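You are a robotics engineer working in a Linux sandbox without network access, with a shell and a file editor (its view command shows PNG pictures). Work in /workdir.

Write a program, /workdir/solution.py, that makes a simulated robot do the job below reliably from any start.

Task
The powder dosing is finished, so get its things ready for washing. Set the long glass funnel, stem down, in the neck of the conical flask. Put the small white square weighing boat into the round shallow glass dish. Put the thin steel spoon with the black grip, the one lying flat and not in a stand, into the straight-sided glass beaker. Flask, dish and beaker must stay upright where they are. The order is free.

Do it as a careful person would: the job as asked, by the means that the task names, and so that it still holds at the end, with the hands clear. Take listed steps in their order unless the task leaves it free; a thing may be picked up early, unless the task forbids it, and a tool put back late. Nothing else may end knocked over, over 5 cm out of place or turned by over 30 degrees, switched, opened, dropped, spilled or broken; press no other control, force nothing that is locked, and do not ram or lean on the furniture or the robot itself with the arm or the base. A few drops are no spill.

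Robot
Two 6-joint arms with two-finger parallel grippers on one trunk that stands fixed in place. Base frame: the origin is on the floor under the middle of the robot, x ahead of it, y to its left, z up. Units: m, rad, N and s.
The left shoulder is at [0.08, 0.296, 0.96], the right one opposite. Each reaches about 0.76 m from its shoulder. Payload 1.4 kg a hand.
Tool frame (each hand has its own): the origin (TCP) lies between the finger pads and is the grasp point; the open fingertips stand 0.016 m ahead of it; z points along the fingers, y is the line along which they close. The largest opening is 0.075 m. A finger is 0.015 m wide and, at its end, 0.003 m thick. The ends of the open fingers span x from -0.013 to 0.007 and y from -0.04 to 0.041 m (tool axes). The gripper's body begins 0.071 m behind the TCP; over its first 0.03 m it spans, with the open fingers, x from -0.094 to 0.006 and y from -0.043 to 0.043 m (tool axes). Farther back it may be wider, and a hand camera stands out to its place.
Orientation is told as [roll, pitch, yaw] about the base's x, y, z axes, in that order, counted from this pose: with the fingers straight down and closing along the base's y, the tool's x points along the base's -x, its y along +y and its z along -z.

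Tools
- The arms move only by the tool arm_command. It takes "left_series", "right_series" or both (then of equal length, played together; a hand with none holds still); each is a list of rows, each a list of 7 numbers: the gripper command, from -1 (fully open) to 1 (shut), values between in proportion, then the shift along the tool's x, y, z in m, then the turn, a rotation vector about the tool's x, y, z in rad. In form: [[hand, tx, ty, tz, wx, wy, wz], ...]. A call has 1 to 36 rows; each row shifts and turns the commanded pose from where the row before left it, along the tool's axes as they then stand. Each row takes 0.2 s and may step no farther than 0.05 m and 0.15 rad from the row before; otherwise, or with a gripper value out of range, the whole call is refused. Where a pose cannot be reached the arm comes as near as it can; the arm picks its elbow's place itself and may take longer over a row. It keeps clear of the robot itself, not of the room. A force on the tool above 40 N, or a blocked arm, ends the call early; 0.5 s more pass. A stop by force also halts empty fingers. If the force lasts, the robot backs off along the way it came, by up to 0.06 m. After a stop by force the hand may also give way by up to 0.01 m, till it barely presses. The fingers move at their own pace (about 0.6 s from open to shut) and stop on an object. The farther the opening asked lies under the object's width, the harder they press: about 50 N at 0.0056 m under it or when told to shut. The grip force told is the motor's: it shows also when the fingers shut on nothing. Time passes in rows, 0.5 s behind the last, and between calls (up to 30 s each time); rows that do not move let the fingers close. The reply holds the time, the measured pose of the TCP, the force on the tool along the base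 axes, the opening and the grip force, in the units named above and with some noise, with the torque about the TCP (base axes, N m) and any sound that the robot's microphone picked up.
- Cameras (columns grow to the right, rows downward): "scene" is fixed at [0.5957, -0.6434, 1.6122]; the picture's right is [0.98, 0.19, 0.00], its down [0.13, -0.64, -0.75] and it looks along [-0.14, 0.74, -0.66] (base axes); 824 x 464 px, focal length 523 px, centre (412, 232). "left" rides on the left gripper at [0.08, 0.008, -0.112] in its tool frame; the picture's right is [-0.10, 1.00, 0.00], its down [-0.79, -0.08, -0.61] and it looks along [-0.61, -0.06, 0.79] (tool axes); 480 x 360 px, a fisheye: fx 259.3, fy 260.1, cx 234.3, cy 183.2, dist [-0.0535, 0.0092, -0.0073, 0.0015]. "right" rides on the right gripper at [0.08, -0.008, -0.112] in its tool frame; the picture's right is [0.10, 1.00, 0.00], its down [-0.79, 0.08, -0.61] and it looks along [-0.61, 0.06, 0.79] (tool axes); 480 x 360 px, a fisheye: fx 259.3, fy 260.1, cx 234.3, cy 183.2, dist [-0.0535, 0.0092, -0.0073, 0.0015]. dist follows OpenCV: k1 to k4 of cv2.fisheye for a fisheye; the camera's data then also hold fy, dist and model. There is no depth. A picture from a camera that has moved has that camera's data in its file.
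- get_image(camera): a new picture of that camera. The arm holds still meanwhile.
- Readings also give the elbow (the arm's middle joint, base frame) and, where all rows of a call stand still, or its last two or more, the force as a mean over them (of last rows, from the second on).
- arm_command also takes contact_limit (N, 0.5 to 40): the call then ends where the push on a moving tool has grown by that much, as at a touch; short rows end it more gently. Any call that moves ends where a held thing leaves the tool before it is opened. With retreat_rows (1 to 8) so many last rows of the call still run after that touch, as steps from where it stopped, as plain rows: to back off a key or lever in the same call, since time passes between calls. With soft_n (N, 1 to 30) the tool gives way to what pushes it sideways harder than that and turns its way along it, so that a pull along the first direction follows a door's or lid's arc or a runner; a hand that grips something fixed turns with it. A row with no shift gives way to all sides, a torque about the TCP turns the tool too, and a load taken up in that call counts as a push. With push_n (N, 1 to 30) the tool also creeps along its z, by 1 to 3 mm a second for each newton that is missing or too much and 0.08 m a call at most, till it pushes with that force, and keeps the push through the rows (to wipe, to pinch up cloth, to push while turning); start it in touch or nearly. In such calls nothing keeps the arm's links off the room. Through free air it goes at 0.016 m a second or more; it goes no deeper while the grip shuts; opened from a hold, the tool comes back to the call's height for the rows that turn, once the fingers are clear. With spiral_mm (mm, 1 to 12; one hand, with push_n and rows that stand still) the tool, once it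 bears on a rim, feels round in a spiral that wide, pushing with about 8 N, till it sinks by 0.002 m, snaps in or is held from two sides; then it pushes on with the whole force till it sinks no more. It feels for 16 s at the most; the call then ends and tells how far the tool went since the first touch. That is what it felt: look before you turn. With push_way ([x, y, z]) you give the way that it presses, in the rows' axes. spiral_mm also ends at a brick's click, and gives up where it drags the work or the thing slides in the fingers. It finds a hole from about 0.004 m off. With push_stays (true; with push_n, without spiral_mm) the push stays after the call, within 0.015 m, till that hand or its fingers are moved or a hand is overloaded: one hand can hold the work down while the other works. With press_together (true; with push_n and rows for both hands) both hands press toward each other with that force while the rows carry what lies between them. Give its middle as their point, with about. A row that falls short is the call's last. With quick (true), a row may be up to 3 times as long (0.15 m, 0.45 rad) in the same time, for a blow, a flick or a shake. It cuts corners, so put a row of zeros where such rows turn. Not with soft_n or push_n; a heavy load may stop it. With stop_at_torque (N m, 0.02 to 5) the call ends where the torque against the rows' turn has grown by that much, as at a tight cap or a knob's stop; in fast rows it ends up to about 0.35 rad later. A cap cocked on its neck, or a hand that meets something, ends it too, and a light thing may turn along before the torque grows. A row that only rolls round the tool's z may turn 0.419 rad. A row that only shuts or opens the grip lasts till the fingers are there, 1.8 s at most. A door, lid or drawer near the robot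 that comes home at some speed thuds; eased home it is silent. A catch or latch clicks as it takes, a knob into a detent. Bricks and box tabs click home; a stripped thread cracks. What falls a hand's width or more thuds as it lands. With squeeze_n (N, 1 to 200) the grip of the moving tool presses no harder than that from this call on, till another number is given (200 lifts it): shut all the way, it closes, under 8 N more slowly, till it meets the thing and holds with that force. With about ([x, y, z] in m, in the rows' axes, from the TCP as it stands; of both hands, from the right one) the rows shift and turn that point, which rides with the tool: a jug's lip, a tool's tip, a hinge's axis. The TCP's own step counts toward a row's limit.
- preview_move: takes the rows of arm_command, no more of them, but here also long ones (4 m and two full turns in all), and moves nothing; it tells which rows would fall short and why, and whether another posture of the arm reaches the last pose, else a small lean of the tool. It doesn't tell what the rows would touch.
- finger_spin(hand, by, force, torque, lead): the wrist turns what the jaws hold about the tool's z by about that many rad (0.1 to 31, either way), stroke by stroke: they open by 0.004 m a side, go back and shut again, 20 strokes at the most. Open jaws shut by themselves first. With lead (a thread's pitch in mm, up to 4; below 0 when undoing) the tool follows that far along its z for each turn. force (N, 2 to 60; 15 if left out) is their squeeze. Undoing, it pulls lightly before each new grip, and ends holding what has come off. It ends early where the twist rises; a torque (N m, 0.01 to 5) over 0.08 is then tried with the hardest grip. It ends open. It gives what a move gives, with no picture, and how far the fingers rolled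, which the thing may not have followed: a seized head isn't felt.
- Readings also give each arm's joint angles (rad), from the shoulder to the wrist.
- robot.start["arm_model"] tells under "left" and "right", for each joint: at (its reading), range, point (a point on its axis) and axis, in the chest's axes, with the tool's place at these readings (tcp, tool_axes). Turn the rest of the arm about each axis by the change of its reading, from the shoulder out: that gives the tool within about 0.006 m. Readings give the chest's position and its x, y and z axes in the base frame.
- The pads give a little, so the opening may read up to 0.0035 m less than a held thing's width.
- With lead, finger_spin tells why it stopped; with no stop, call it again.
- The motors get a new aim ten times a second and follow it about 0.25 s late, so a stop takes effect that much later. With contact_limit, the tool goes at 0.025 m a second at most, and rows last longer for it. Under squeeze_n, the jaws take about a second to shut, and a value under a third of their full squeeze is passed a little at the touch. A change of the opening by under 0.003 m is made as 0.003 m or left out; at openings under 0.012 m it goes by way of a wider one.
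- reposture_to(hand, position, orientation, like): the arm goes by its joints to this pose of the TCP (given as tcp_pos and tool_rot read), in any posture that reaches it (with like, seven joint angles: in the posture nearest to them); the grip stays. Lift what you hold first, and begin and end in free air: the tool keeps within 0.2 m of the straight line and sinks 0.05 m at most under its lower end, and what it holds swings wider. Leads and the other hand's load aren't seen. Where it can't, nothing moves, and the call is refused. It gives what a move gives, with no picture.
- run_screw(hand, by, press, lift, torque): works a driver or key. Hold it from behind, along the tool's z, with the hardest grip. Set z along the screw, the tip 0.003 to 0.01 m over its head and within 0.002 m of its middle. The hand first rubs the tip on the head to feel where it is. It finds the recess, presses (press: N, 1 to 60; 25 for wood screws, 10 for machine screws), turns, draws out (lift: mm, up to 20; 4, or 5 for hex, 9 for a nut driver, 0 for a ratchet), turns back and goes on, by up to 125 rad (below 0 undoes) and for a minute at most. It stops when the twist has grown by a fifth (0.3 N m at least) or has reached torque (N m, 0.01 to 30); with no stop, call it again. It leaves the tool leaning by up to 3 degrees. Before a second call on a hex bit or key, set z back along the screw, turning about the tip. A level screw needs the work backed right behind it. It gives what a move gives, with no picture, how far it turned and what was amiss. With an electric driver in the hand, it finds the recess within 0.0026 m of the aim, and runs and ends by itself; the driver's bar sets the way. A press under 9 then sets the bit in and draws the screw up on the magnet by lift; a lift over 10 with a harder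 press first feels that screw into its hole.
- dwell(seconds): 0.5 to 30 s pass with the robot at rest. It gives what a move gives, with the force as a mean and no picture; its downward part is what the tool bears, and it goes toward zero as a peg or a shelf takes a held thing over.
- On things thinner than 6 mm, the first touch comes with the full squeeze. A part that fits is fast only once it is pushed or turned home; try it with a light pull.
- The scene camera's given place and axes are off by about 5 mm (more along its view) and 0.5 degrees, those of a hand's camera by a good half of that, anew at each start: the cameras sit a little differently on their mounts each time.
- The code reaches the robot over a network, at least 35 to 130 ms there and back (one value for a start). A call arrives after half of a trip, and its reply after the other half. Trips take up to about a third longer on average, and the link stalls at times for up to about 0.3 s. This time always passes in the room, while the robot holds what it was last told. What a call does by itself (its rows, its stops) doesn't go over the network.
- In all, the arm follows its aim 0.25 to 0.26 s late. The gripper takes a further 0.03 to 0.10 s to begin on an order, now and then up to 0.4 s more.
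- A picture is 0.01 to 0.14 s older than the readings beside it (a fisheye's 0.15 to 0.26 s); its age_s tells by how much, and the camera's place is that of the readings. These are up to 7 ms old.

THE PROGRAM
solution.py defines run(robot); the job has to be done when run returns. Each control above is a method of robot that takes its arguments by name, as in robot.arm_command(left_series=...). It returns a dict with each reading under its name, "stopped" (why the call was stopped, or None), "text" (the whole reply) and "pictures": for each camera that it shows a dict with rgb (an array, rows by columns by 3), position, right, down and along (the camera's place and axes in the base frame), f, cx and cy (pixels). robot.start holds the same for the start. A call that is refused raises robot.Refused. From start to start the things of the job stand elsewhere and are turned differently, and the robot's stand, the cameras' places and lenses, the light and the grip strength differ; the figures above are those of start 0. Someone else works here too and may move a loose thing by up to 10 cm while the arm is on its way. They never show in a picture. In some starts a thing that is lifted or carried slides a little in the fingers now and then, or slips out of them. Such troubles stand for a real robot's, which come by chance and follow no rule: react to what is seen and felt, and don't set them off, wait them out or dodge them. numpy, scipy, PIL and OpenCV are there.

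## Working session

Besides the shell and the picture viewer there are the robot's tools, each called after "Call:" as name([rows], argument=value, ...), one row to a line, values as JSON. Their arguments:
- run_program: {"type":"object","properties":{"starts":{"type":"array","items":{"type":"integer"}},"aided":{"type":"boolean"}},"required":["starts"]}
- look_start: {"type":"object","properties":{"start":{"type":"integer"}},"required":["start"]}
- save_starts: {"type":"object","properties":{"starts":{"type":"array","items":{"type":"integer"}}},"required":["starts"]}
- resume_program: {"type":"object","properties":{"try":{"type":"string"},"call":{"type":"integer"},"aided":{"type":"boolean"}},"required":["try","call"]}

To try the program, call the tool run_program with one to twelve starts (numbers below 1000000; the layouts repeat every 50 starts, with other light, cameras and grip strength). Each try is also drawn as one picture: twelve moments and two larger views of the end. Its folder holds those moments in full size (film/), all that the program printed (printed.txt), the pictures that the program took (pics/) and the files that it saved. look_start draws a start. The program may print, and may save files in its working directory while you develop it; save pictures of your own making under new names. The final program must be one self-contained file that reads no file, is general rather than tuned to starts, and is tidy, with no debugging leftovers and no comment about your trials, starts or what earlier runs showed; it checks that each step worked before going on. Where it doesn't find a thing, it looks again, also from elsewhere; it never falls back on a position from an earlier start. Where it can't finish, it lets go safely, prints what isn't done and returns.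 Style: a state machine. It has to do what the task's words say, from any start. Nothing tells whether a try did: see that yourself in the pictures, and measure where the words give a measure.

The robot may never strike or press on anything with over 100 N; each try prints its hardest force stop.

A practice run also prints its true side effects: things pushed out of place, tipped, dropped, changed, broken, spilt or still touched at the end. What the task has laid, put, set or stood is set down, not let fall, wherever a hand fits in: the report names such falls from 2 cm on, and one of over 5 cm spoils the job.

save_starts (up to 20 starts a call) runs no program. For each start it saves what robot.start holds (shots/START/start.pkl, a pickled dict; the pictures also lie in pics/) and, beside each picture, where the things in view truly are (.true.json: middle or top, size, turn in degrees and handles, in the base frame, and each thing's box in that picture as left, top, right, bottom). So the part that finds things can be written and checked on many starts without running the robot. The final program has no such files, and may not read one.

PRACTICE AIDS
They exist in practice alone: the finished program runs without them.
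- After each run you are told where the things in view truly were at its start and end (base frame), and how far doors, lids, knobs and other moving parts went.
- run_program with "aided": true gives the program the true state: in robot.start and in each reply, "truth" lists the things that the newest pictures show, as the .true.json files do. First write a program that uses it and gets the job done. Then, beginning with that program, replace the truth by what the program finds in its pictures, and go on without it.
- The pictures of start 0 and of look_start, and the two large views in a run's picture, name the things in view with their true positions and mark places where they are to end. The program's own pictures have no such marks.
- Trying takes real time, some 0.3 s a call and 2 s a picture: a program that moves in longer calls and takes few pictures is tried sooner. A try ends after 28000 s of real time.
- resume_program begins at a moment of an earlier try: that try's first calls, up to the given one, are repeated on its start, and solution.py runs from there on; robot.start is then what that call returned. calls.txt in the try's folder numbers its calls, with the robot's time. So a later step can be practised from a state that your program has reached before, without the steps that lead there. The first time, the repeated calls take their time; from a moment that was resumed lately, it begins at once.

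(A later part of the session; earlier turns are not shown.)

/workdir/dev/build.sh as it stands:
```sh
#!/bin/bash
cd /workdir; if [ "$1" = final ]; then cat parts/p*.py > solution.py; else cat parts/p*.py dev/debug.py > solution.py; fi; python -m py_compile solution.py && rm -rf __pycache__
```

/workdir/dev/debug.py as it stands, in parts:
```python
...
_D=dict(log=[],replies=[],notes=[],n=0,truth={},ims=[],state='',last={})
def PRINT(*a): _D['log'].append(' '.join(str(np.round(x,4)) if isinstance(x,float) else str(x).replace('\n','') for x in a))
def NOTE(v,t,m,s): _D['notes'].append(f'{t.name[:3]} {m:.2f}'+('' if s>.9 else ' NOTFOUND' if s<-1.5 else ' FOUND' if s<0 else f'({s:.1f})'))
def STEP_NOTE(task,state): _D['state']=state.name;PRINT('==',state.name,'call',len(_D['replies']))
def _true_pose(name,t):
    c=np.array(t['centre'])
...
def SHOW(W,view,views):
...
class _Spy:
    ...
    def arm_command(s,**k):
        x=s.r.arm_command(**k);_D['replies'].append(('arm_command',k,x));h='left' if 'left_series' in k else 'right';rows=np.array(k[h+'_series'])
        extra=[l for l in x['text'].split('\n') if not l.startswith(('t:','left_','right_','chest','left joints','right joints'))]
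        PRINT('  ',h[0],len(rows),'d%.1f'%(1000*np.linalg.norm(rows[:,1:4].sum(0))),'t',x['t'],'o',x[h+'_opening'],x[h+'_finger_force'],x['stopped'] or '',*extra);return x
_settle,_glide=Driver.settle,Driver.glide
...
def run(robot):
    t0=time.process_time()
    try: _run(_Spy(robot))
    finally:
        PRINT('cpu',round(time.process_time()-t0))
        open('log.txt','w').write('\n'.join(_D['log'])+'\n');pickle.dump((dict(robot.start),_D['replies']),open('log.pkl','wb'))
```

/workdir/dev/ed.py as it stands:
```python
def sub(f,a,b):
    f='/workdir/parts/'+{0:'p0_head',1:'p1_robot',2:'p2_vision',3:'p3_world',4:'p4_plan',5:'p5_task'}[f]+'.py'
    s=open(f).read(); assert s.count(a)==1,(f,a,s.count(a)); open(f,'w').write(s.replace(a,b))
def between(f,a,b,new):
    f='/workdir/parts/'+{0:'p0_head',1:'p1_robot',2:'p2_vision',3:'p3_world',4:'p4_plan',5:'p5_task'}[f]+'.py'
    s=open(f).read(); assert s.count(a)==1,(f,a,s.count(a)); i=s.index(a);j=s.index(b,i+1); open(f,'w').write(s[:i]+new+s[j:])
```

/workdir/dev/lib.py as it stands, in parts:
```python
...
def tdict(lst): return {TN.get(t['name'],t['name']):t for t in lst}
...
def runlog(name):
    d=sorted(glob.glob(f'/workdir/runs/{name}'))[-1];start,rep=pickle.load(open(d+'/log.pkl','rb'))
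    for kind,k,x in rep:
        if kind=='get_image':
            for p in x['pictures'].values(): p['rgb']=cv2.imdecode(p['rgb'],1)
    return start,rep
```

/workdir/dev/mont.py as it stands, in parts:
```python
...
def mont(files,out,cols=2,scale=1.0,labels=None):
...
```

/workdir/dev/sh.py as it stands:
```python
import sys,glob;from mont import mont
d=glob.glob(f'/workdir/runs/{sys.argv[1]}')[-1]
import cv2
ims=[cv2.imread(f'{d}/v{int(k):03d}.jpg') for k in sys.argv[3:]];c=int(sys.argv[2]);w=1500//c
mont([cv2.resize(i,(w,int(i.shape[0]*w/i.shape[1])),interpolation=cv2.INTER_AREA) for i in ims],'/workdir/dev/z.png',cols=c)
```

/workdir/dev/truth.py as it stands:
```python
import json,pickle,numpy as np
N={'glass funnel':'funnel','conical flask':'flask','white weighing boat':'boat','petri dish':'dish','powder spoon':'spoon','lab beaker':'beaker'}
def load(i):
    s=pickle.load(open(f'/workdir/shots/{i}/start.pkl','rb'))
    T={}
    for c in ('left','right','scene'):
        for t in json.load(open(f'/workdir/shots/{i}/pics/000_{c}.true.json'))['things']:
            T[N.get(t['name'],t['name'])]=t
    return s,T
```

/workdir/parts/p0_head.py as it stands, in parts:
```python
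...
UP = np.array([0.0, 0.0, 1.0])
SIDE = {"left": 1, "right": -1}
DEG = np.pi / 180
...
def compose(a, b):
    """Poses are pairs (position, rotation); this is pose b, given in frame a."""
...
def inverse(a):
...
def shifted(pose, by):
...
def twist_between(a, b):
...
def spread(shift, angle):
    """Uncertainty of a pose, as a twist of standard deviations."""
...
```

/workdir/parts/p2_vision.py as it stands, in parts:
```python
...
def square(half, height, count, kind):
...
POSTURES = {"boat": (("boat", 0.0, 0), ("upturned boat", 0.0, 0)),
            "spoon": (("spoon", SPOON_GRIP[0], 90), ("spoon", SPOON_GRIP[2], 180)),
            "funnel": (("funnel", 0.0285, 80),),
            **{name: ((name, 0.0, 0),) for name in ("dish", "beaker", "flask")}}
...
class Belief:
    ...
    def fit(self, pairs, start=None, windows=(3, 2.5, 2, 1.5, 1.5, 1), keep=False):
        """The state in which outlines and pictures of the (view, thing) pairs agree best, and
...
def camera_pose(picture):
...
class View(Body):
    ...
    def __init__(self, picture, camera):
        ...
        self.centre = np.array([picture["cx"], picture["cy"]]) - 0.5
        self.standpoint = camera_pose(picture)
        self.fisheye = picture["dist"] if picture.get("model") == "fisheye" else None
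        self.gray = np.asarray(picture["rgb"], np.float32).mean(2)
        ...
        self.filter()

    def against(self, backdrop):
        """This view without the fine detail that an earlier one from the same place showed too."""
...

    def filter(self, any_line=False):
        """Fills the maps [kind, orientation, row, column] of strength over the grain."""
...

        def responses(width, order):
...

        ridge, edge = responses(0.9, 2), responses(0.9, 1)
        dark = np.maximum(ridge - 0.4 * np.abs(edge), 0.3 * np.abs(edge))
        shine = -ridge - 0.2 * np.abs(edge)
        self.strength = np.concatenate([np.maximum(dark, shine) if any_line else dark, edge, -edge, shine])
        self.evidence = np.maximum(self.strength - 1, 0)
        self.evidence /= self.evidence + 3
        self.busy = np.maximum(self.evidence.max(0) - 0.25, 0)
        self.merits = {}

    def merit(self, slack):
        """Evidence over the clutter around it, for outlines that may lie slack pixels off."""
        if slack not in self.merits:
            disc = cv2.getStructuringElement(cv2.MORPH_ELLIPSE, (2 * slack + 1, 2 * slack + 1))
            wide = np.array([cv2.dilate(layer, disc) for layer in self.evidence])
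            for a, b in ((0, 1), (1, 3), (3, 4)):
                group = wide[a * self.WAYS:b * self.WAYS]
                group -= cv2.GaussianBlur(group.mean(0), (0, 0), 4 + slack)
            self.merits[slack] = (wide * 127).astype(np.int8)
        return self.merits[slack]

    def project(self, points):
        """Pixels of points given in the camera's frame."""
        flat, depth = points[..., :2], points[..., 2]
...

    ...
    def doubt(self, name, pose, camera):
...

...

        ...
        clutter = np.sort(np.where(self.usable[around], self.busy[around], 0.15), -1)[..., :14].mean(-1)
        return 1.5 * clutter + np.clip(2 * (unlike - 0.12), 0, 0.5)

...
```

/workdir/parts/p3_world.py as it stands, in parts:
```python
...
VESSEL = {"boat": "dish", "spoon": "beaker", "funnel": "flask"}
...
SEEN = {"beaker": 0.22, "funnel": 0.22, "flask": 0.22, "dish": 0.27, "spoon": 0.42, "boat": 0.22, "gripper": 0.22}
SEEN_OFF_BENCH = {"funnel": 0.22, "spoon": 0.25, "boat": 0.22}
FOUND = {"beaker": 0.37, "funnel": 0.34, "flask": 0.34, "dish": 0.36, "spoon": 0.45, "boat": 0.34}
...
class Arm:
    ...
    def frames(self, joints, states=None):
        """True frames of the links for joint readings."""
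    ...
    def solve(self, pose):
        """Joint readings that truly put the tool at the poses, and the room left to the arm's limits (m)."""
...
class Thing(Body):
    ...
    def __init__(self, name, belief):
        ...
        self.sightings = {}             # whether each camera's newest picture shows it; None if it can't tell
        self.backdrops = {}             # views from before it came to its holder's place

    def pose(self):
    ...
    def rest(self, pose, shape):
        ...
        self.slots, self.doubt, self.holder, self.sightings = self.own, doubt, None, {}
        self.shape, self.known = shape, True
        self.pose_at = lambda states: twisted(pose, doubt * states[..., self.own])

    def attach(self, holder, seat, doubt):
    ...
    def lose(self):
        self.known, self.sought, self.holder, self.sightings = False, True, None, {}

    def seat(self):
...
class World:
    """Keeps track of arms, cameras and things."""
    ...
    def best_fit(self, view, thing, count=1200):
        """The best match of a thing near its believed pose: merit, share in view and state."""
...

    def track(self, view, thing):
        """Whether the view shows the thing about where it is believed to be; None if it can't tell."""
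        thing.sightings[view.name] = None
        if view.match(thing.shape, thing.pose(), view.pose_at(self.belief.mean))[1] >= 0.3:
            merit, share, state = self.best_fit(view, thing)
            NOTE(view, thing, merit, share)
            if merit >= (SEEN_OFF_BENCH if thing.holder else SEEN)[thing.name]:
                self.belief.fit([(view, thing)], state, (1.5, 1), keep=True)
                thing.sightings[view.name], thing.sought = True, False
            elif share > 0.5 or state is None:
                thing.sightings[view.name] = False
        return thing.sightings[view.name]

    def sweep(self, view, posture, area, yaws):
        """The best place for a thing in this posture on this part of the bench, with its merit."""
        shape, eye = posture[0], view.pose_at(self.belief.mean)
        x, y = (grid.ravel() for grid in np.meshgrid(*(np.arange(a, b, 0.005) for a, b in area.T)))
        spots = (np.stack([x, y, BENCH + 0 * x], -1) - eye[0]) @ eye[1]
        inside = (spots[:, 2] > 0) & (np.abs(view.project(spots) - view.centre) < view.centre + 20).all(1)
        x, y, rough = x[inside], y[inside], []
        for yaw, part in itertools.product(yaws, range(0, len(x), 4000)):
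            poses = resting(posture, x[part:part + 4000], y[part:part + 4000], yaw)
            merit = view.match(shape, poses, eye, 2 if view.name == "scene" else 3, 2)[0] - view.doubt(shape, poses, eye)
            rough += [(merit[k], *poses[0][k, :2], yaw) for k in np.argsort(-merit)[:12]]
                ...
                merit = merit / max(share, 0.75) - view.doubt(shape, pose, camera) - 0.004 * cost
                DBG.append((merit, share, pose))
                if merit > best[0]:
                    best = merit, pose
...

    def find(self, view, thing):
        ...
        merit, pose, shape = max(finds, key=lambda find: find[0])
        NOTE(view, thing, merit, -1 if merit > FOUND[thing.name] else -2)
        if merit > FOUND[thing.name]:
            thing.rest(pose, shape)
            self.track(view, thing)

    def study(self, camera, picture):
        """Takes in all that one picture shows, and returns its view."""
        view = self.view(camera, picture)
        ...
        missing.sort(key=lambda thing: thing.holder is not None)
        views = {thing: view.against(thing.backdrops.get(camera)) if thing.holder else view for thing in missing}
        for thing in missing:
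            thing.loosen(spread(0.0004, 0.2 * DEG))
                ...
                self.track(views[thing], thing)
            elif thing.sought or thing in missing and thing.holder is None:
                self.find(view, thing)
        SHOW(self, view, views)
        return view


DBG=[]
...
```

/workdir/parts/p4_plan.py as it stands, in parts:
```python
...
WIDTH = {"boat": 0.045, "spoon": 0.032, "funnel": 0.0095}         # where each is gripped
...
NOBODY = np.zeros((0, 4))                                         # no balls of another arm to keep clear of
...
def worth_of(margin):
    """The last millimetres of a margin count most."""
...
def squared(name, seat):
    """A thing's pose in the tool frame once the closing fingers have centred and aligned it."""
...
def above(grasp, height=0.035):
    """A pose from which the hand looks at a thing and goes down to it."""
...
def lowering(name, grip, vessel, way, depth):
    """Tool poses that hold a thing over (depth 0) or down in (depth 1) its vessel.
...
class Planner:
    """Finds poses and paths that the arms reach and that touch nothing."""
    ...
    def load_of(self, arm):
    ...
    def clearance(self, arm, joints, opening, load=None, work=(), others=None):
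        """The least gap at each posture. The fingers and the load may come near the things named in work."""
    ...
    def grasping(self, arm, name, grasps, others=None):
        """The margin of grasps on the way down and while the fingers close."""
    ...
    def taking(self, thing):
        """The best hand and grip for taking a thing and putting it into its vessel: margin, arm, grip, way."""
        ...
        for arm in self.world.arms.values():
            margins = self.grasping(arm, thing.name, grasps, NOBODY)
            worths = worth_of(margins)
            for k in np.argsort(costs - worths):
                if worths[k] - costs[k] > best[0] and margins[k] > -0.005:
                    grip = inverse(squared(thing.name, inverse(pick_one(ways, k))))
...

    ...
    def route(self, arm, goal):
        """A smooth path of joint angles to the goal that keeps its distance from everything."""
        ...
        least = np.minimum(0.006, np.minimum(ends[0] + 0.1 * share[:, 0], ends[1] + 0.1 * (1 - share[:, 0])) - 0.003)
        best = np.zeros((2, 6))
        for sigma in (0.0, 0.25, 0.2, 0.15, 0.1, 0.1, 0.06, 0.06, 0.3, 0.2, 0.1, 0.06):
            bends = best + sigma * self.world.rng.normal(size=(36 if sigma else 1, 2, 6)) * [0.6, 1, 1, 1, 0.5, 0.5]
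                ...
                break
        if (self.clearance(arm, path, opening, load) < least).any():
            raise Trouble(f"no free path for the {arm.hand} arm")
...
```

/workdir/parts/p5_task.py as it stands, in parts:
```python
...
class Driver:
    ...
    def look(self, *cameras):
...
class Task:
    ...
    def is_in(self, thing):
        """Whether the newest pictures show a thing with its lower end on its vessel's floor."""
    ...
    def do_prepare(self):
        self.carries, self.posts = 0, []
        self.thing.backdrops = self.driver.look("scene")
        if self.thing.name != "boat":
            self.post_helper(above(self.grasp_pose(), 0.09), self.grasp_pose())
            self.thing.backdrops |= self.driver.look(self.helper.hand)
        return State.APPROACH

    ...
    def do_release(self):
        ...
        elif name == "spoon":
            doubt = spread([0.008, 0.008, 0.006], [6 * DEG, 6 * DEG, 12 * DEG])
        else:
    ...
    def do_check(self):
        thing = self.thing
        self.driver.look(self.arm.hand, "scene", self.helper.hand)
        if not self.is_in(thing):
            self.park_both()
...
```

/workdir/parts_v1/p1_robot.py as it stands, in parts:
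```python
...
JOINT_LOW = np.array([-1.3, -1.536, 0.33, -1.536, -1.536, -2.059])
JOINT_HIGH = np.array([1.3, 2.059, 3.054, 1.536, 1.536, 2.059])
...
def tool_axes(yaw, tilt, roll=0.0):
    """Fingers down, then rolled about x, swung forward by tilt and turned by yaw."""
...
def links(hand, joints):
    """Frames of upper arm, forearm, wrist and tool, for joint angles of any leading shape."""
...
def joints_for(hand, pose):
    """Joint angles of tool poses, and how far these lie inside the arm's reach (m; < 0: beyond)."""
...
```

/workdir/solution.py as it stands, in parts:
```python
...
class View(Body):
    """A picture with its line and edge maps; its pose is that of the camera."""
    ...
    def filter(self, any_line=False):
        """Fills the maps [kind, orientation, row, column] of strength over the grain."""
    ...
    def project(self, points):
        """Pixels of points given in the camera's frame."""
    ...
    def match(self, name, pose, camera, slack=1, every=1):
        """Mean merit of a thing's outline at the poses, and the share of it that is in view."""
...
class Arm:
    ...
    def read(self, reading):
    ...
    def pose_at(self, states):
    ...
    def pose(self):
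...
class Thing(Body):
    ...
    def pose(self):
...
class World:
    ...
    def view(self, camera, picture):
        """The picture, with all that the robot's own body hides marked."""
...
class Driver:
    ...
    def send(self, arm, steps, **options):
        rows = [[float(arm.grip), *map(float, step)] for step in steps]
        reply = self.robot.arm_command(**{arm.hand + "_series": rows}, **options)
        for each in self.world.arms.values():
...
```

```bash
cd /workdir/dev; python sh.py 008_start0 2 21 29 36 37 28 45; grep -n -B12 '^v28' ../runs/008_start0/log.txt | cut -c1-150
```

```text
93-   r 6 d14.2 t 112.6 o 0.0522 0.1  miss [-0.7 -0.1 -3.2 -0.   0.4 -0.2]
94-v27 right bea 0.34(0.7) fun 0.43(0.8) spo 0.52(0.9) boa 0.08 boa 0.08 boa 0.15 NOTFOUND |
95-   r 4 d1.6 t 114.9 o 0.0522 0.1  miss [ 1.1 -0.1  2.2  0.  -0.3  0.1]
96-   r 4 d3.1 t 116.2 o 0.0522 0.0  miss [-0.1 -0.4  0.3  0.2 -0.1 -0. ]
97-   settled [-0.1 -0.4  0.3]
98-   r 8 d0.0 t 119.2 o 0.0315 24.9 
99-== LIFT call 66
100-   r 9 d48.8 t 121.5 o 0.0315 24.7  miss [-1.  -1.2 -0.8 -0.   0.6  0.1]
101-== CARRY call 67
102-0.0144 [0.1012 0.384  1.    ]
103-   r 33 d260.0 t 128.8 o 0.0315 24.4 
104-== ALIGN call 68
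105:v28 left bea 0.35 fla 0.52 boa 0.05 spo 0.38(0.7) boa 0.05 boa 0.21 NOTFOUND | spo tip[  4.   9. 143.] err[-2. -6. -1.] tilt 23/20
```

View /workdir/dev/z.png

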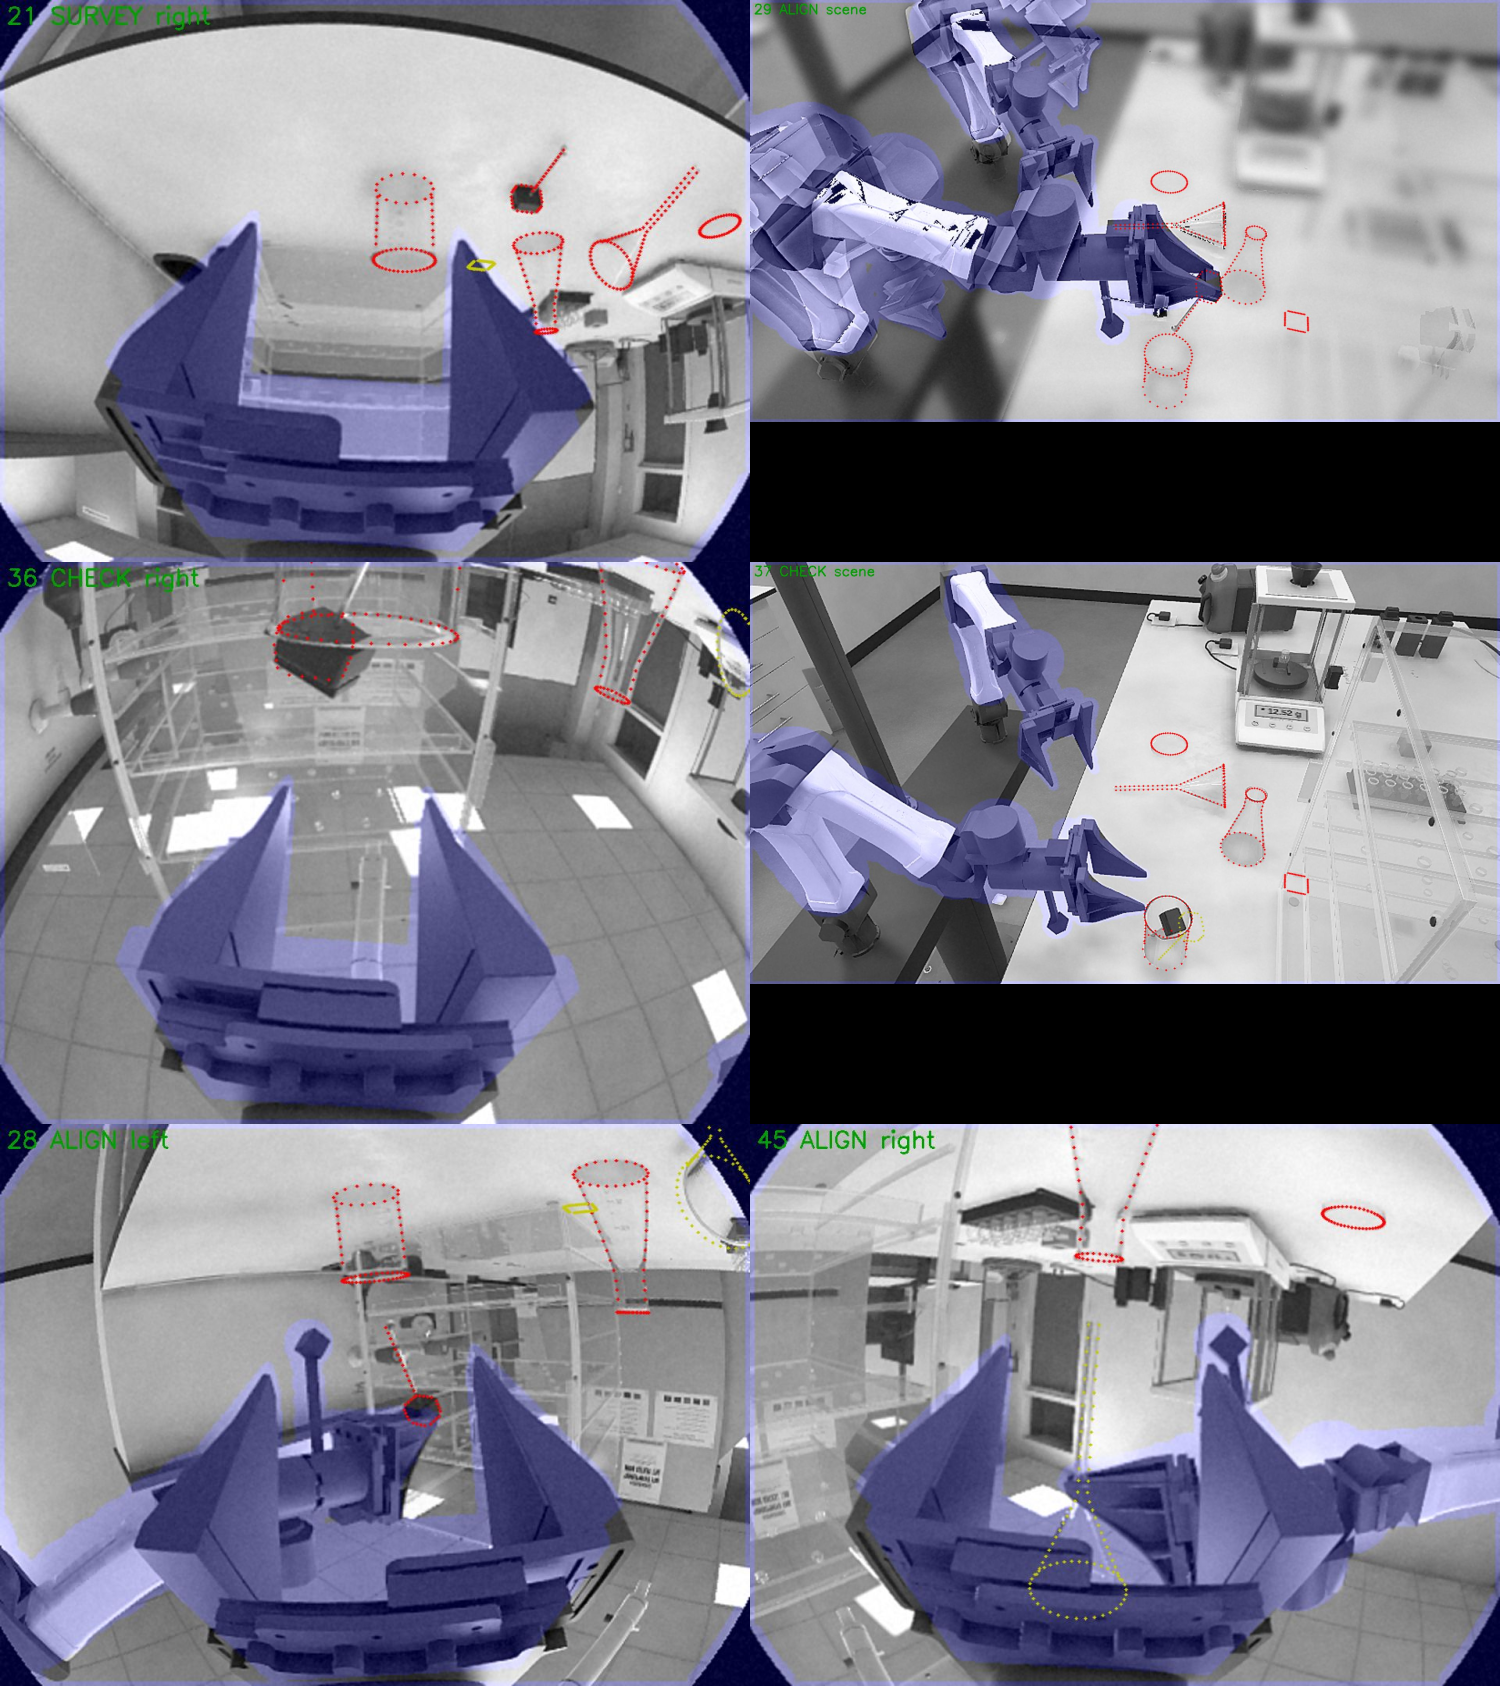

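```bash
cd /workdir/dev; cat > t26.py <<'EOF'
from lib import *
import sys
for run in sys.argv[1:]:
    start,rep=runlog(run);last={};moved={}
    out=[]
    for i,(k,a,x) in enumerate(rep):
        if k=='get_image':
            c=a['camera'];p=x['pictures'][c]
            if c!='scene':
                P=camera_pose(p);g=p['rgb'].mean(2).astype('f4')
                if c in last and not moved.get(c):
                    t=twist_between(last[c][0],P);sh=cv2.phaseCorrelate(last[c][1][20:150,60:420],g[20:150,60:420])[0]
                    out.append(f'{i}{c[0]} {np.linalg.norm(t[:3])*1000:.1f}mm {np.linalg.norm(t[3:])/DEG:.2f}d px{np.round(sh,1)}')
                else: last[c]=P,g
                moved[c]=False
        else: moved['left' if 'left_series' in a else 'right']=True
    print(run,' | '.join(out))
    f=[(i,tuple(np.round(T['funnel']['centre'],3).tolist()),T['funnel']['yaw']) for i,(k,a,x) in enumerate(rep) if k=='get_image' for T in [tdict(x['truth'])] if 'funnel' in T]
    print([b for a,b in zip([(0,0,0)]+f,f) if a[1:]!=b[1:]][:5])
EOF
python t26.py 008_start0 008_start2 008_start5
```

```text
008_start0 29r 0.9mm 0.28d px[ 0.2 -0.7] | 51r 0.9mm 0.30d px[ 0.3 -0.8] | 68l 1.2mm 0.07d px[0.8 0.8] | 72l 1.4mm 0.10d px[0.9 1.1] | 76l 1.7mm 0.13d px[1.  1.2] | 78l 1.7mm 0.14d px[1.  1.4] | 84l 2.0mm 0.18d px[1.2 1.7] | 103r 0.8mm 0.10d px[-0.7  0.8] | 109r 1.1mm 0.13d px[-0.8  0.8] | 113r 1.2mm 0.13d px[-1.   0.9] | 117r 1.3mm 0.15d px[-1.   0.9] | 119r 1.3mm 0.15d px[-1.1  0.9] | 121r 1.5mm 0.16d px[-1.2  1.1] | 132r 1.9mm 0.22d px[-1.3  1.1]
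[(4, (0.545, 0.1, 0.934), 180.0), (68, (0.545, 0.106, 0.934), 124.0), (103, (0.702, -0.022, 1.219), 153.0), (105, (0.702, -0.022, 1.22), 153.0), (109, (0.706, -0.021, 1.185), 153.0)]
008_start2 24l 0.2mm 0.01d px[-0.2  0.4] | 36r 1.0mm 0.42d px[ 0.3 -0.4] | 57l 0.9mm 0.12d px[0.9 1.2] | 62l 1.3mm 0.15d px[1.1 1.2] | 67l 1.4mm 0.16d px[1.2 1.3] | 71l 1.5mm 0.17d px[1.3 1.1] | 73l 1.5mm 0.17d px[1.5 1.2] | 79l 1.9mm 0.19d px[1.5 1.6] | 101r 1.2mm 0.14d px[-0.9  0.6] | 106r 1.3mm 0.16d px[-1.   0.7] | 110r 1.5mm 0.17d px[-1.1  0.7] | 112r 1.5mm 0.18d px[-1.1  0.8] | 114r 1.6mm 0.19d px[-1.3  0.7] | 125r 1.8mm 0.20d px[-1.5  0.8]
[(2, (0.495, 0.05, 0.934), 180.0), (21, (0.495, 0.056, 0.934), 124.0), (101, (0.686, -0.003, 1.211), 150.0), (106, (0.692, 0.0, 1.185), 147.0), (110, (0.691, 0.002, 1.165), 147.0)]
008_start5 29r 0.6mm 0.23d px[ 0.3 -0.6] | 48l 1.0mm 0.17d px[ 0.7 -0.1] | 52l 1.2mm 0.18d px[ 0.9 -0.2] | 56l 1.3mm 0.20d px[ 1.  -0.1] | 58l 1.3mm 0.20d px[ 0.9 -0.1] | 64l 1.5mm 0.22d px[ 1.1 -0.4] | 84l 1.6mm 0.29d px[ 0.7 -0.8] | 90l 1.8mm 0.33d px[ 0.9 -0.9] | 95l 1.9mm 0.35d px[ 1. -1.] | 99l 2.0mm 0.37d px[ 1.1 -1.1] | 101l 2.0mm 0.38d px[ 1.1 -1.3] | 103l 2.2mm 0.39d px[ 0.9 -1.2] | 114l 2.4mm 0.43d px[ 1.6 -1.4]
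[(4, (0.545, 0.0, 0.934), 180.0), (48, (0.545, 0.006, 0.934), 124.0), (84, (0.734, -0.081, 1.214), 152.0), (85, (0.734, -0.08, 1.214), 152.0), (86, (0.734, -0.08, 1.213), 152.0)]
```

```bash
cd /workdir/dev; cat > replay.py <<'EOF'
"""replay(run, hook): runs a try's own solution.py on its recorded replies; hook(G,W,view,n,state) after each picture"""
import glob,pickle,cv2,numpy as np,os
class End(BaseException): pass
def replay(name,hook,upto=10**9,src=None):
    d=sorted(glob.glob(f'/workdir/runs/{name}'))[-1];start,rep=pickle.load(open(d+'/log.pkl','rb'))
    G={};exec(compile(src or open(d+'/solution.py').read(),'sol','exec'),G);it=iter(rep)
    class R:
        class Refused(Exception): pass
        def nxt(s,kind):
            k,a,x=next(it)
            if k!=kind: print('diverged');raise End
            return x
        def get_image(s,**k):
            x=s.nxt('get_image')
            for p in x['pictures'].values(): p['rgb']=cv2.imdecode(p['rgb'],1)
            return x
        def arm_command(s,**k): return s.nxt('arm_command')
    R.start=start;D=G['_D']
    def show(W,view,views):
        hook(G,W,view,D['n'],D['state']);D['n']+=1
        if D['n']>upto: raise End
    G['SHOW']=show
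    try: G['_run'](G['_Spy'](R()))
    except (End,StopIteration): pass
    return G
EOF
cat > t27.py <<'EOF'
from replay import *
import sys
out=[]
def hook(G,W,view,n,st):
    if st in('ALIGN','LOWER') and view.name!='scene':
        for t in W.things.values():
            if isinstance(t.holder,G['Arm']) and t.holder.hand!=view.name and view.name in t.backdrops:
                b=t.backdrops[view.name]
                out.append(dict(n=n,run=run,name=t.name,pose=t.pose(),cam=view.pose_at(W.belief.mean),gray=view.gray,usable=view.usable,bg=b.gray,bu=b.usable,focal=view.focal,centre=view.centre,fish=view.fisheye))
for run in sys.argv[1:]: replay(run,hook)
pickle.dump(out,open('held.pkl','wb'));print(len(out))
EOF
time python t27.py 008_start0 008_start2 008_start5
cat > t28.py <<'EOF'
from lib import *
D=pickle.load(open('held.pkl','rb'));ims=[]
def mk(d,gray,usable,any_line):
    v=View.__new__(View);v.gray,v.usable,v.focal,v.centre,v.fisheye=gray,usable,d['focal'],d['centre'],d['fish'];v.filter(any_line);return v
for d in D:
    g,b,u=d['gray'],d['bg'],d['usable']&d['bu']
    gain=np.median(((g+1)/(b+1))[u>0]);b=b*gain
    flow=cv2.calcOpticalFlowFarneback(np.where(u>0,g,b),b,None,.5,1,41,3,5,1.1,0)
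    y,x=np.indices(g.shape,np.float32);bw=cv2.remap(b,x+flow[...,0],y+flow[...,1],cv2.INTER_CUBIC)
    dg=np.maximum(g-(bw-cv2.GaussianBlur(bw,(0,0),6)),0)
    s=f"{d['run'][4:]} {d['n']} {d['name']}"
    for v in (mk(d,g,d['usable'],False),mk(d,dg,u,True)):
        off=np.arange(-30,31)*.001;P=(d['pose'][0]+off[:,None]*d['cam'][1][:,0],np.tile(d['pose'][1],(61,1,1)))
        m,sh=v.match(d['name'],P,d['cam']);m=m/np.maximum(sh,.3);k=25+m[25:36].argmax()
        s+=f'   true {m[k]:.2f}@{k-30:+d} false {m[abs(np.arange(61)-k)>4].max():.2f}'
    print(s)
    if (d['run'][-1],d['n']) in (('5',43),('0',48),('2',33)):
        c=v.project((d['pose'][0]-d['cam'][0])@d['cam'][1]).astype(int);sl=np.s_[max(c[1]-160,0):c[1]+40,c[0]-60:c[0]+60]
        ims+=[cv2.resize(cv2.cvtColor(np.clip(i[sl],0,255).astype('u1'),8),(240,400),interpolation=2) for i in (g,dg)]
mont(ims,'z.png',cols=6)
EOF
python t28.py
```

```text
Could not lift the thing: the left arm stopped: stopped in row 8 (left hand): the held thing left the tool; the commanded pose is now the measured one
Could not bring the thing over its vessel: the left arm stopped: stopped in row 11 (left hand): the held thing left the tool; the commanded pose is now the measured one
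NOT DONE: the boat has not been seen in the dish.
The spoon is in the beaker.
The funnel is in the flask.
The boat is in the dish.
The spoon is in the beaker.
The funnel is in the flask.
Could not bring the thing over its vessel: the left arm stopped: stopped in row 14 (left hand): the held thing left the tool; the commanded pose is now the measured one
NOT DONE: the boat has not been seen in the dish.
The spoon is in the beaker.
The funnel is in the flask.
30
start0 28 spoon   true 0.38@+0 false 0.28   true 0.43@+3 false 0.35
start0 31 spoon   true 0.41@+0 false 0.32   true 0.45@+2 false 0.30
start0 34 spoon   true 0.41@+0 false 0.25   true 0.40@+2 false 0.33
start0 35 spoon   true 0.40@+0 false 0.34   true 0.44@+1 false 0.28
start0 45 funnel   true 0.40@-1 false 0.36   true 0.34@-5 false 0.33
start0 48 funnel   true 0.42@+0 false 0.27   true 0.37@-3 false 0.33
start0 51 funnel   true 0.44@+0 false 0.36   true 0.37@+0 false 0.35
start0 54 funnel   true 0.37@+0 false 0.27   true 0.33@-3 false 0.29
start0 55 funnel   true 0.32@+0 false 0.24   true 0.29@-1 false 0.21
start0 56 funnel   true 0.37@+0 false 0.19   true 0.31@-1 false 0.29
start2 27 spoon   true 0.33@-1 false 0.14   true 0.29@-2 false 0.24
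start2 30 spoon   true 0.36@-1 false 0.20   true 0.35@-4 false 0.30
start2 33 spoon   true 0.37@-1 false 0.35   true 0.38@-4 false 0.31
start2 36 spoon   true 0.34@-1 false 0.28   true 0.35@-4 false 0.32
start2 37 spoon   true 0.43@-2 false 0.29   true 0.40@+1 false 0.34
start2 47 funnel   true 0.51@+0 false 0.17   true 0.40@-1 false 0.33
start2 50 funnel   true 0.38@+0 false 0.19   true 0.34@-4 false 0.32
start2 53 funnel   true 0.37@-1 false 0.18   true 0.31@-2 false 0.28
start2 54 funnel   true 0.40@-1 false 0.17   true 0.31@+1 false 0.28
start2 55 funnel   true 0.38@+0 false 0.21   true 0.30@+0 false 0.27
start5 20 spoon   true 0.37@+1 false 0.24   true 0.39@+0 false 0.25
start5 23 spoon   true 0.45@+0 false 0.18   true 0.43@+0 false 0.31
start5 26 spoon   true 0.38@-1 false 0.21   true 0.39@+1 false 0.28
start5 27 spoon   true 0.43@+0 false 0.19   true 0.44@+1 false 0.27
start5 37 funnel   true 0.26@+0 false 0.11   true 0.23@-1 false 0.19
start5 40 funnel   true 0.25@+0 false 0.18   true 0.22@+3 false 0.20
start5 43 funnel   true 0.23@+0 false 0.20   true 0.22@+3 false 0.19
start5 46 funnel   true 0.23@-1 false 0.14   true 0.22@+2 false 0.20
start5 47 funnel   true 0.25@+1 false 0.15   true 0.18@-2 false 0.15
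start5 48 funnel   true 0.23@+0 false 0.15   true 0.15@-1 false 0.13
real	2m55.821s
user	3m2.751s
sys	0m18.530s
```

View /workdir/dev/z.png

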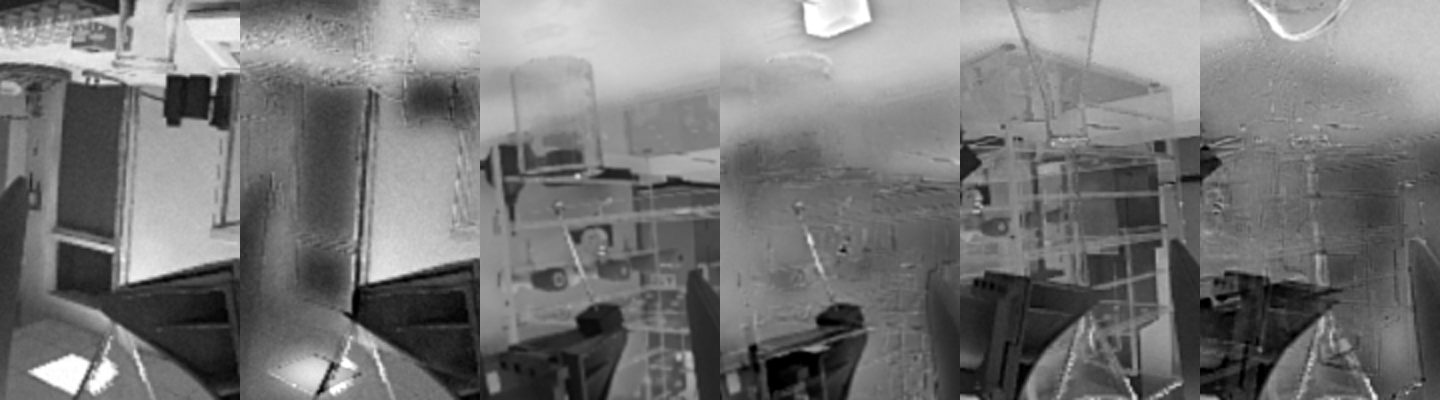

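```bash
cd /workdir/dev; cat > e3.py <<'EOF'
from ed import *
sub(2,"        self.standpoint = camera_pose(picture)\n","")
between(2,"    def against(self, backdrop):","    def filter(",'''    def against(self, gray, usable):
        """This view without the fine detail that an earlier picture of the same fixed camera showed too."""
        view = copy.copy(self)
        view.usable = self.usable & usable
        gain = np.median(((self.gray + 1) / (gray + 1))[view.usable > 0])
        view.gray = np.maximum(self.gray - gain * (gray - cv2.GaussianBlur(gray, (0, 0), 6)), 0)
        view.filter(any_line=True)
        return view

''')
between(2,"        ridge, edge = responses(0.9, 2)","    def project(",'''        ridge, edge = responses(0.9, 2), responses(0.9, 1)
        dark = np.maximum(ridge - 0.4 * np.abs(edge), 0.3 * np.abs(edge))
        shine = -ridge - 0.2 * np.abs(edge)
        self.strength = np.empty((4 * self.WAYS,) + self.gray.shape, np.float16)
        self.evidence = np.empty(self.strength.shape, np.uint8)     # 127 stands for certainty
        for k, layer in enumerate(itertools.chain(np.maximum(dark, shine) if any_line else dark, edge, -edge, shine)):
            self.strength[k], self.evidence[k] = layer, 127.5 - 381 / (np.maximum(layer, 1) + 2)
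        self.busy = np.maximum(self.evidence.max(0) / 127 - 0.25, 0)
        self.merits = {}

    def merit(self, slack):
        """Evidence over the clutter around it, for outlines that may lie slack pixels off."""
        if slack not in self.merits:
            disc = cv2.getStructuringElement(cv2.MORPH_ELLIPSE, (2 * slack + 1, 2 * slack + 1))
            wide = np.array([cv2.dilate(layer, disc) for layer in self.evidence], np.int8)
            for a, b in ((0, 1), (1, 3), (3, 4)):
                group = wide[a * self.WAYS:b * self.WAYS]
                group -= np.rint(cv2.GaussianBlur(group.mean(0, np.float32), (0, 0), 4 + slack)).astype(np.int8)
            self.merits[slack] = wide
        return self.merits[slack]

''')
sub(2,"        return 1.5 * clutter + np.clip(2 * (unlike - 0.12), 0, 0.5)","        return 1.5 * clutter + np.clip(2 * (unlike - 0.12), 0, 0.5) + 0.06 * (name == \"upturned boat\")")

sub(3,'''        self.backdrops = {}             # views from before it came to its holder's place
''','''        self.witnesses, self.merit = set(), 0.0     # the cameras that have seen it where it was found, and how well
        self.backdrop = None            # the scene from before it was taken up
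''')
sub(3,"        self.shape, self.known = shape, True\n","        self.shape, self.known, self.witnesses = shape, True, set()\n")
sub(3,"        self.known, self.sought, self.holder, self.sightings = False, True, None, {}\n","        self.known, self.sought, self.holder, self.sightings, self.merit = False, True, None, {}, 0.0\n")
between(3,"    def track(self, view, thing):","    def sweep(",'''    def track(self, view, thing):
        """Whether the view shows the thing about where it is believed to be; None if it can't tell."""
        thing.sightings[view.name] = None
        if view.match(thing.shape, thing.pose(), view.pose_at(self.belief.mean))[1] < 0.25:
            return None
        fits, shape = {}, thing.shape
        for thing.shape in {shape} | {posture[0] for posture in POSTURES[thing.name] if thing.fallen}:
            fits[thing.shape] = self.best_fit(view, thing)
        best = max(fits, key=lambda each: fits[each][0])
        merit, share, state = fits[best]
        NOTE(view, thing, merit, share)
        seen = merit >= (SEEN_OFF_BENCH if thing.holder else SEEN)[thing.name]
        thing.shape = best if seen else shape
        if seen:
            self.belief.fit([(view, thing)], state, (1.5, 1), keep=True)
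            thing.sightings[view.name] = True
            thing.witnesses.add(view.name)
            thing.sought &= len(thing.witnesses) < 2
        elif share > 0.5 or state is None:
            thing.sightings[view.name], thing.merit = False, 0.0
        return thing.sightings[view.name]

''')
sub(3,'''        NOTE(view, thing, merit, -1 if merit > FOUND[thing.name] else -2)
        if merit > FOUND[thing.name]:
            thing.rest(pose, shape)
''','''        NOTE(view, thing, merit, -1 if merit > max(FOUND[thing.name], thing.merit) else -2)
        if merit > max(FOUND[thing.name], thing.merit):
            thing.rest(pose, shape)
            thing.merit = merit
''')
sub(3,'''        """Takes in all that one picture shows, and returns its view."""''','''        """Takes in all that one picture shows; returns it as a backdrop."""''')
sub(3,'''        views = {thing: view.against(thing.backdrops.get(camera)) if thing.holder else view for thing in missing}
''','''        views = {thing: view.against(*thing.backdrop) if camera == "scene" and thing.holder and thing.backdrop else view
                 for thing in missing}
''')
sub(3,'''            elif thing.sought or thing in missing and thing.holder is None:''','''            elif thing.sought and not thing.sightings.get(camera) or thing in missing and thing.holder is None:''')
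sub(3,"        SHOW(self, view, views)\n        return view\n","        SHOW(self, view, views)\n        return view.gray, view.usable\n")
sub(3,"                DBG.append((merit, share, pose))\n","")
sub(3,"DBG=[]\n","")

sub(4,'''            margins = self.grasping(arm, thing.name, grasps, NOBODY)
            worths = worth_of(margins)
            for k in np.argsort(costs - worths):
                if worths[k] - costs[k] > best[0] and margins[k] > -0.005:''','''            margins = self.grasping(arm, thing.name, grasps, NOBODY)
            worths = worth_of(margins) - 0.002 * np.abs(arm.solve(grasps)[0][:, 5])
            for k in np.argsort(costs - worths):
                if worths[k] - costs[k] > best[0] and margins[k] > -0.005:''')
between(4,"        best = np.zeros((2, 6))\n","        if (self.clearance(arm, path, opening, load) < least)",'''        lift = joints_for(arm.hand, shifted(links(arm.hand, line[[0, -1]])[3], 0.005 * UP))[0] - line[[0, -1]]
        bends, clear = np.arange(16)[:, None, None] * np.clip(lift, -0.04, 0.04), 0
        for sigma in (0.04, 0.1, 0.2, 0.15, 0.1, 0.06, 0.06, 0.3, 0.2, 0.15, 0.1, 0.06, 0.04, 0):
            paths = np.clip(line + bulges @ bends, np.minimum(JOINT_LOW + 0.03, line), np.maximum(JOINT_HIGH - 0.03, line))
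            lack = np.maximum(wanted[1::2] - self.clearance(arm, paths[:, 1::2], opening, load), 0)
            height = links(arm.hand, paths)[3][0][..., 2].mean(1) * bool(load)          # a load is carried low
            k = (lack.max(1) + lack.mean(1) + 0.004 * np.square(bends).sum((1, 2)) + 0.2 * height).argmin()
            path, clear = paths[k], clear + (lack[k].max() < 0.008)
            if clear == 2 or not bends[k].any() and clear:
                break
            scatter = sigma * self.world.rng.normal(size=(32, 2, 6)) * [0.6, 1, 1, 1, 0.5, 0.5]
            bends = np.vstack([bends[k] * np.linspace(0.4, 1, 4)[:, None, None], bends[k] + scatter])
''')

sub(5,'''        self.thing.backdrops = self.driver.look("scene")
''','''        self.thing.backdrop = self.driver.look("scene")["scene"]
''')
sub(5,'''            self.thing.backdrops |= self.driver.look(self.helper.hand)
''','''            self.driver.look(self.helper.hand)
''')
sub(5,"doubt = spread([0.008, 0.008, 0.006], [6 * DEG, 6 * DEG, 12 * DEG])","doubt = spread([0.01, 0.01, 0.005], [10 * DEG, 10 * DEG, 20 * DEG])")
sub(5,'''        self.driver.look(self.arm.hand, "scene", self.helper.hand)
        if not self.is_in(thing):''','''        self.driver.look("scene", self.helper.hand, self.arm.hand)
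        if not self.is_in(thing):''')
s=open('debug.py').read()
s=s.replace("def PRINT(*a): _D['log'].append(","def PRINT(*a):\n    if _D['log']: open('log.txt','a').write(_D['log'][-1]+'\\n')\n    _D['log'].append(")
s=s.replace("PRINT('cpu',round(time.process_time()-t0))","import resource;PRINT('cpu',round(time.process_time()-t0),'MB',resource.getrusage(0).ru_maxrss//1024)")
s=s.replace("""x['stopped'] or '',*extra);return x""","""'z',x[h+'_tcp_pos'][2],*extra);return x""")
open('debug.py','w').write(s)
EOF
python e3.py; ./build.sh
cat > t29.py <<'EOF'
import lib,sys,resource
from lib import *
class R: pass
for i in (0,5,9,13,25):
    R.start,T=load(i);W=World(R);P=Planner(W);t0=time.time();W.study('scene',R.start['pictures']['scene']);print(i,'study',round(time.time()-t0,1),[round(t.merit,2) for t in W.things.values()],end=' ')
    for a in W.arms.values(): a.joints=a.solve((np.array([0.3, 0.3 * SIDE[a.hand], 1.12]), tool_axes(0.0, 35 * DEG)))[0]
    for n in VESSEL:
        t=W.things[n];m,arm,g,way=P.taking(t);gp=compose(t.pose(),g);q0=arm.joints
        arm.joints=arm.solve(gp)[0];arm.opening=WIDTH[n];t.attach(arm,squared(n,inverse(g)),spread(.001,.01));arm.joints=arm.solve(above(gp,.02))[0]
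        v=W.things[VESSEL[n]];goal=shifted(lowering(n,inverse(t.seat()),v.pose()[0],way,0),.01*UP);t0=time.time()
        path=P.route(arm,arm.solve(goal)[0]);z=arm.frames(path)[3][0][:,2];c=P.clearance(arm,path,WIDTH[n],P.load_of(arm))
        print(f'| {n} z {z[0]:.3f} {z.max():.3f} {z[-1]:.3f} gap {c.min()*1000:.0f}/{c[8:-8].min()*1000:.0f} {time.time()-t0:.1f}s',end=' ')
        t.attach(v,compose(inverse(v.pose()),compose(lowering(n,inverse(t.seat()),v.pose()[0],way*[1,1.2,0],1),t.seat())),spread(.001,.01));arm.joints=q0
    print()
print(resource.getrusage(0).ru_maxrss//1024,'MB')
EOF
python t29.py
```

```text
0 study 3.2 [np.float64(0.53), np.float64(0.61), np.float64(0.59), np.float64(0.6), np.float64(0.58), np.float64(0.46)] | boat z 0.972 0.981 0.978 gap 33/36 0.1s | spoon z 0.977 1.147 1.147 gap 15/61 0.1s | funnel z 0.980 1.253 1.202 gap -0/42 0.1s 
5 study 2.8 [np.float64(0.53), np.float64(0.58), np.float64(0.58), np.float64(0.67), np.float64(0.58), np.float64(0.57)] | boat z 0.970 1.075 0.978 gap 33/44 0.0s | spoon z 0.975 1.152 1.146 gap 20/55 0.1s | funnel z 0.977 1.237 1.202 gap 27/33 0.1s 
9 study 3.4 [np.float64(0.48), np.float64(0.49), np.float64(0.53), np.float64(0.68), np.float64(0.58), np.float64(0.47)] | boat z 0.970 0.981 0.978 gap 35/37 0.1s | spoon z 0.975 1.151 1.146 gap 22/41 0.0s | funnel z 0.980 1.202 1.202 gap -13/28 0.3s 
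13 study 3.9 [np.float64(0.51), np.float64(0.48), np.float64(0.56), np.float64(0.62), np.float64(0.53), np.float64(0.41)] | boat z 0.965 0.990 0.977 gap 37/46 0.0s | spoon z 0.975 1.151 1.146 gap 19/34 0.1s | funnel z 0.977 1.215 1.202 gap -35/67 0.2s 
25 study 3.8 [np.float64(0.56), np.float64(0.56), np.float64(0.58), np.float64(0.69), np.float64(0.53), np.float64(0.62)] | boat z 0.970 1.003 0.978 gap 7/38 0.1s | spoon z 0.974 1.147 1.146 gap 22/41 0.1s | funnel z 0.980 1.265 1.202 gap -9/32 0.2s 
250 MB
```

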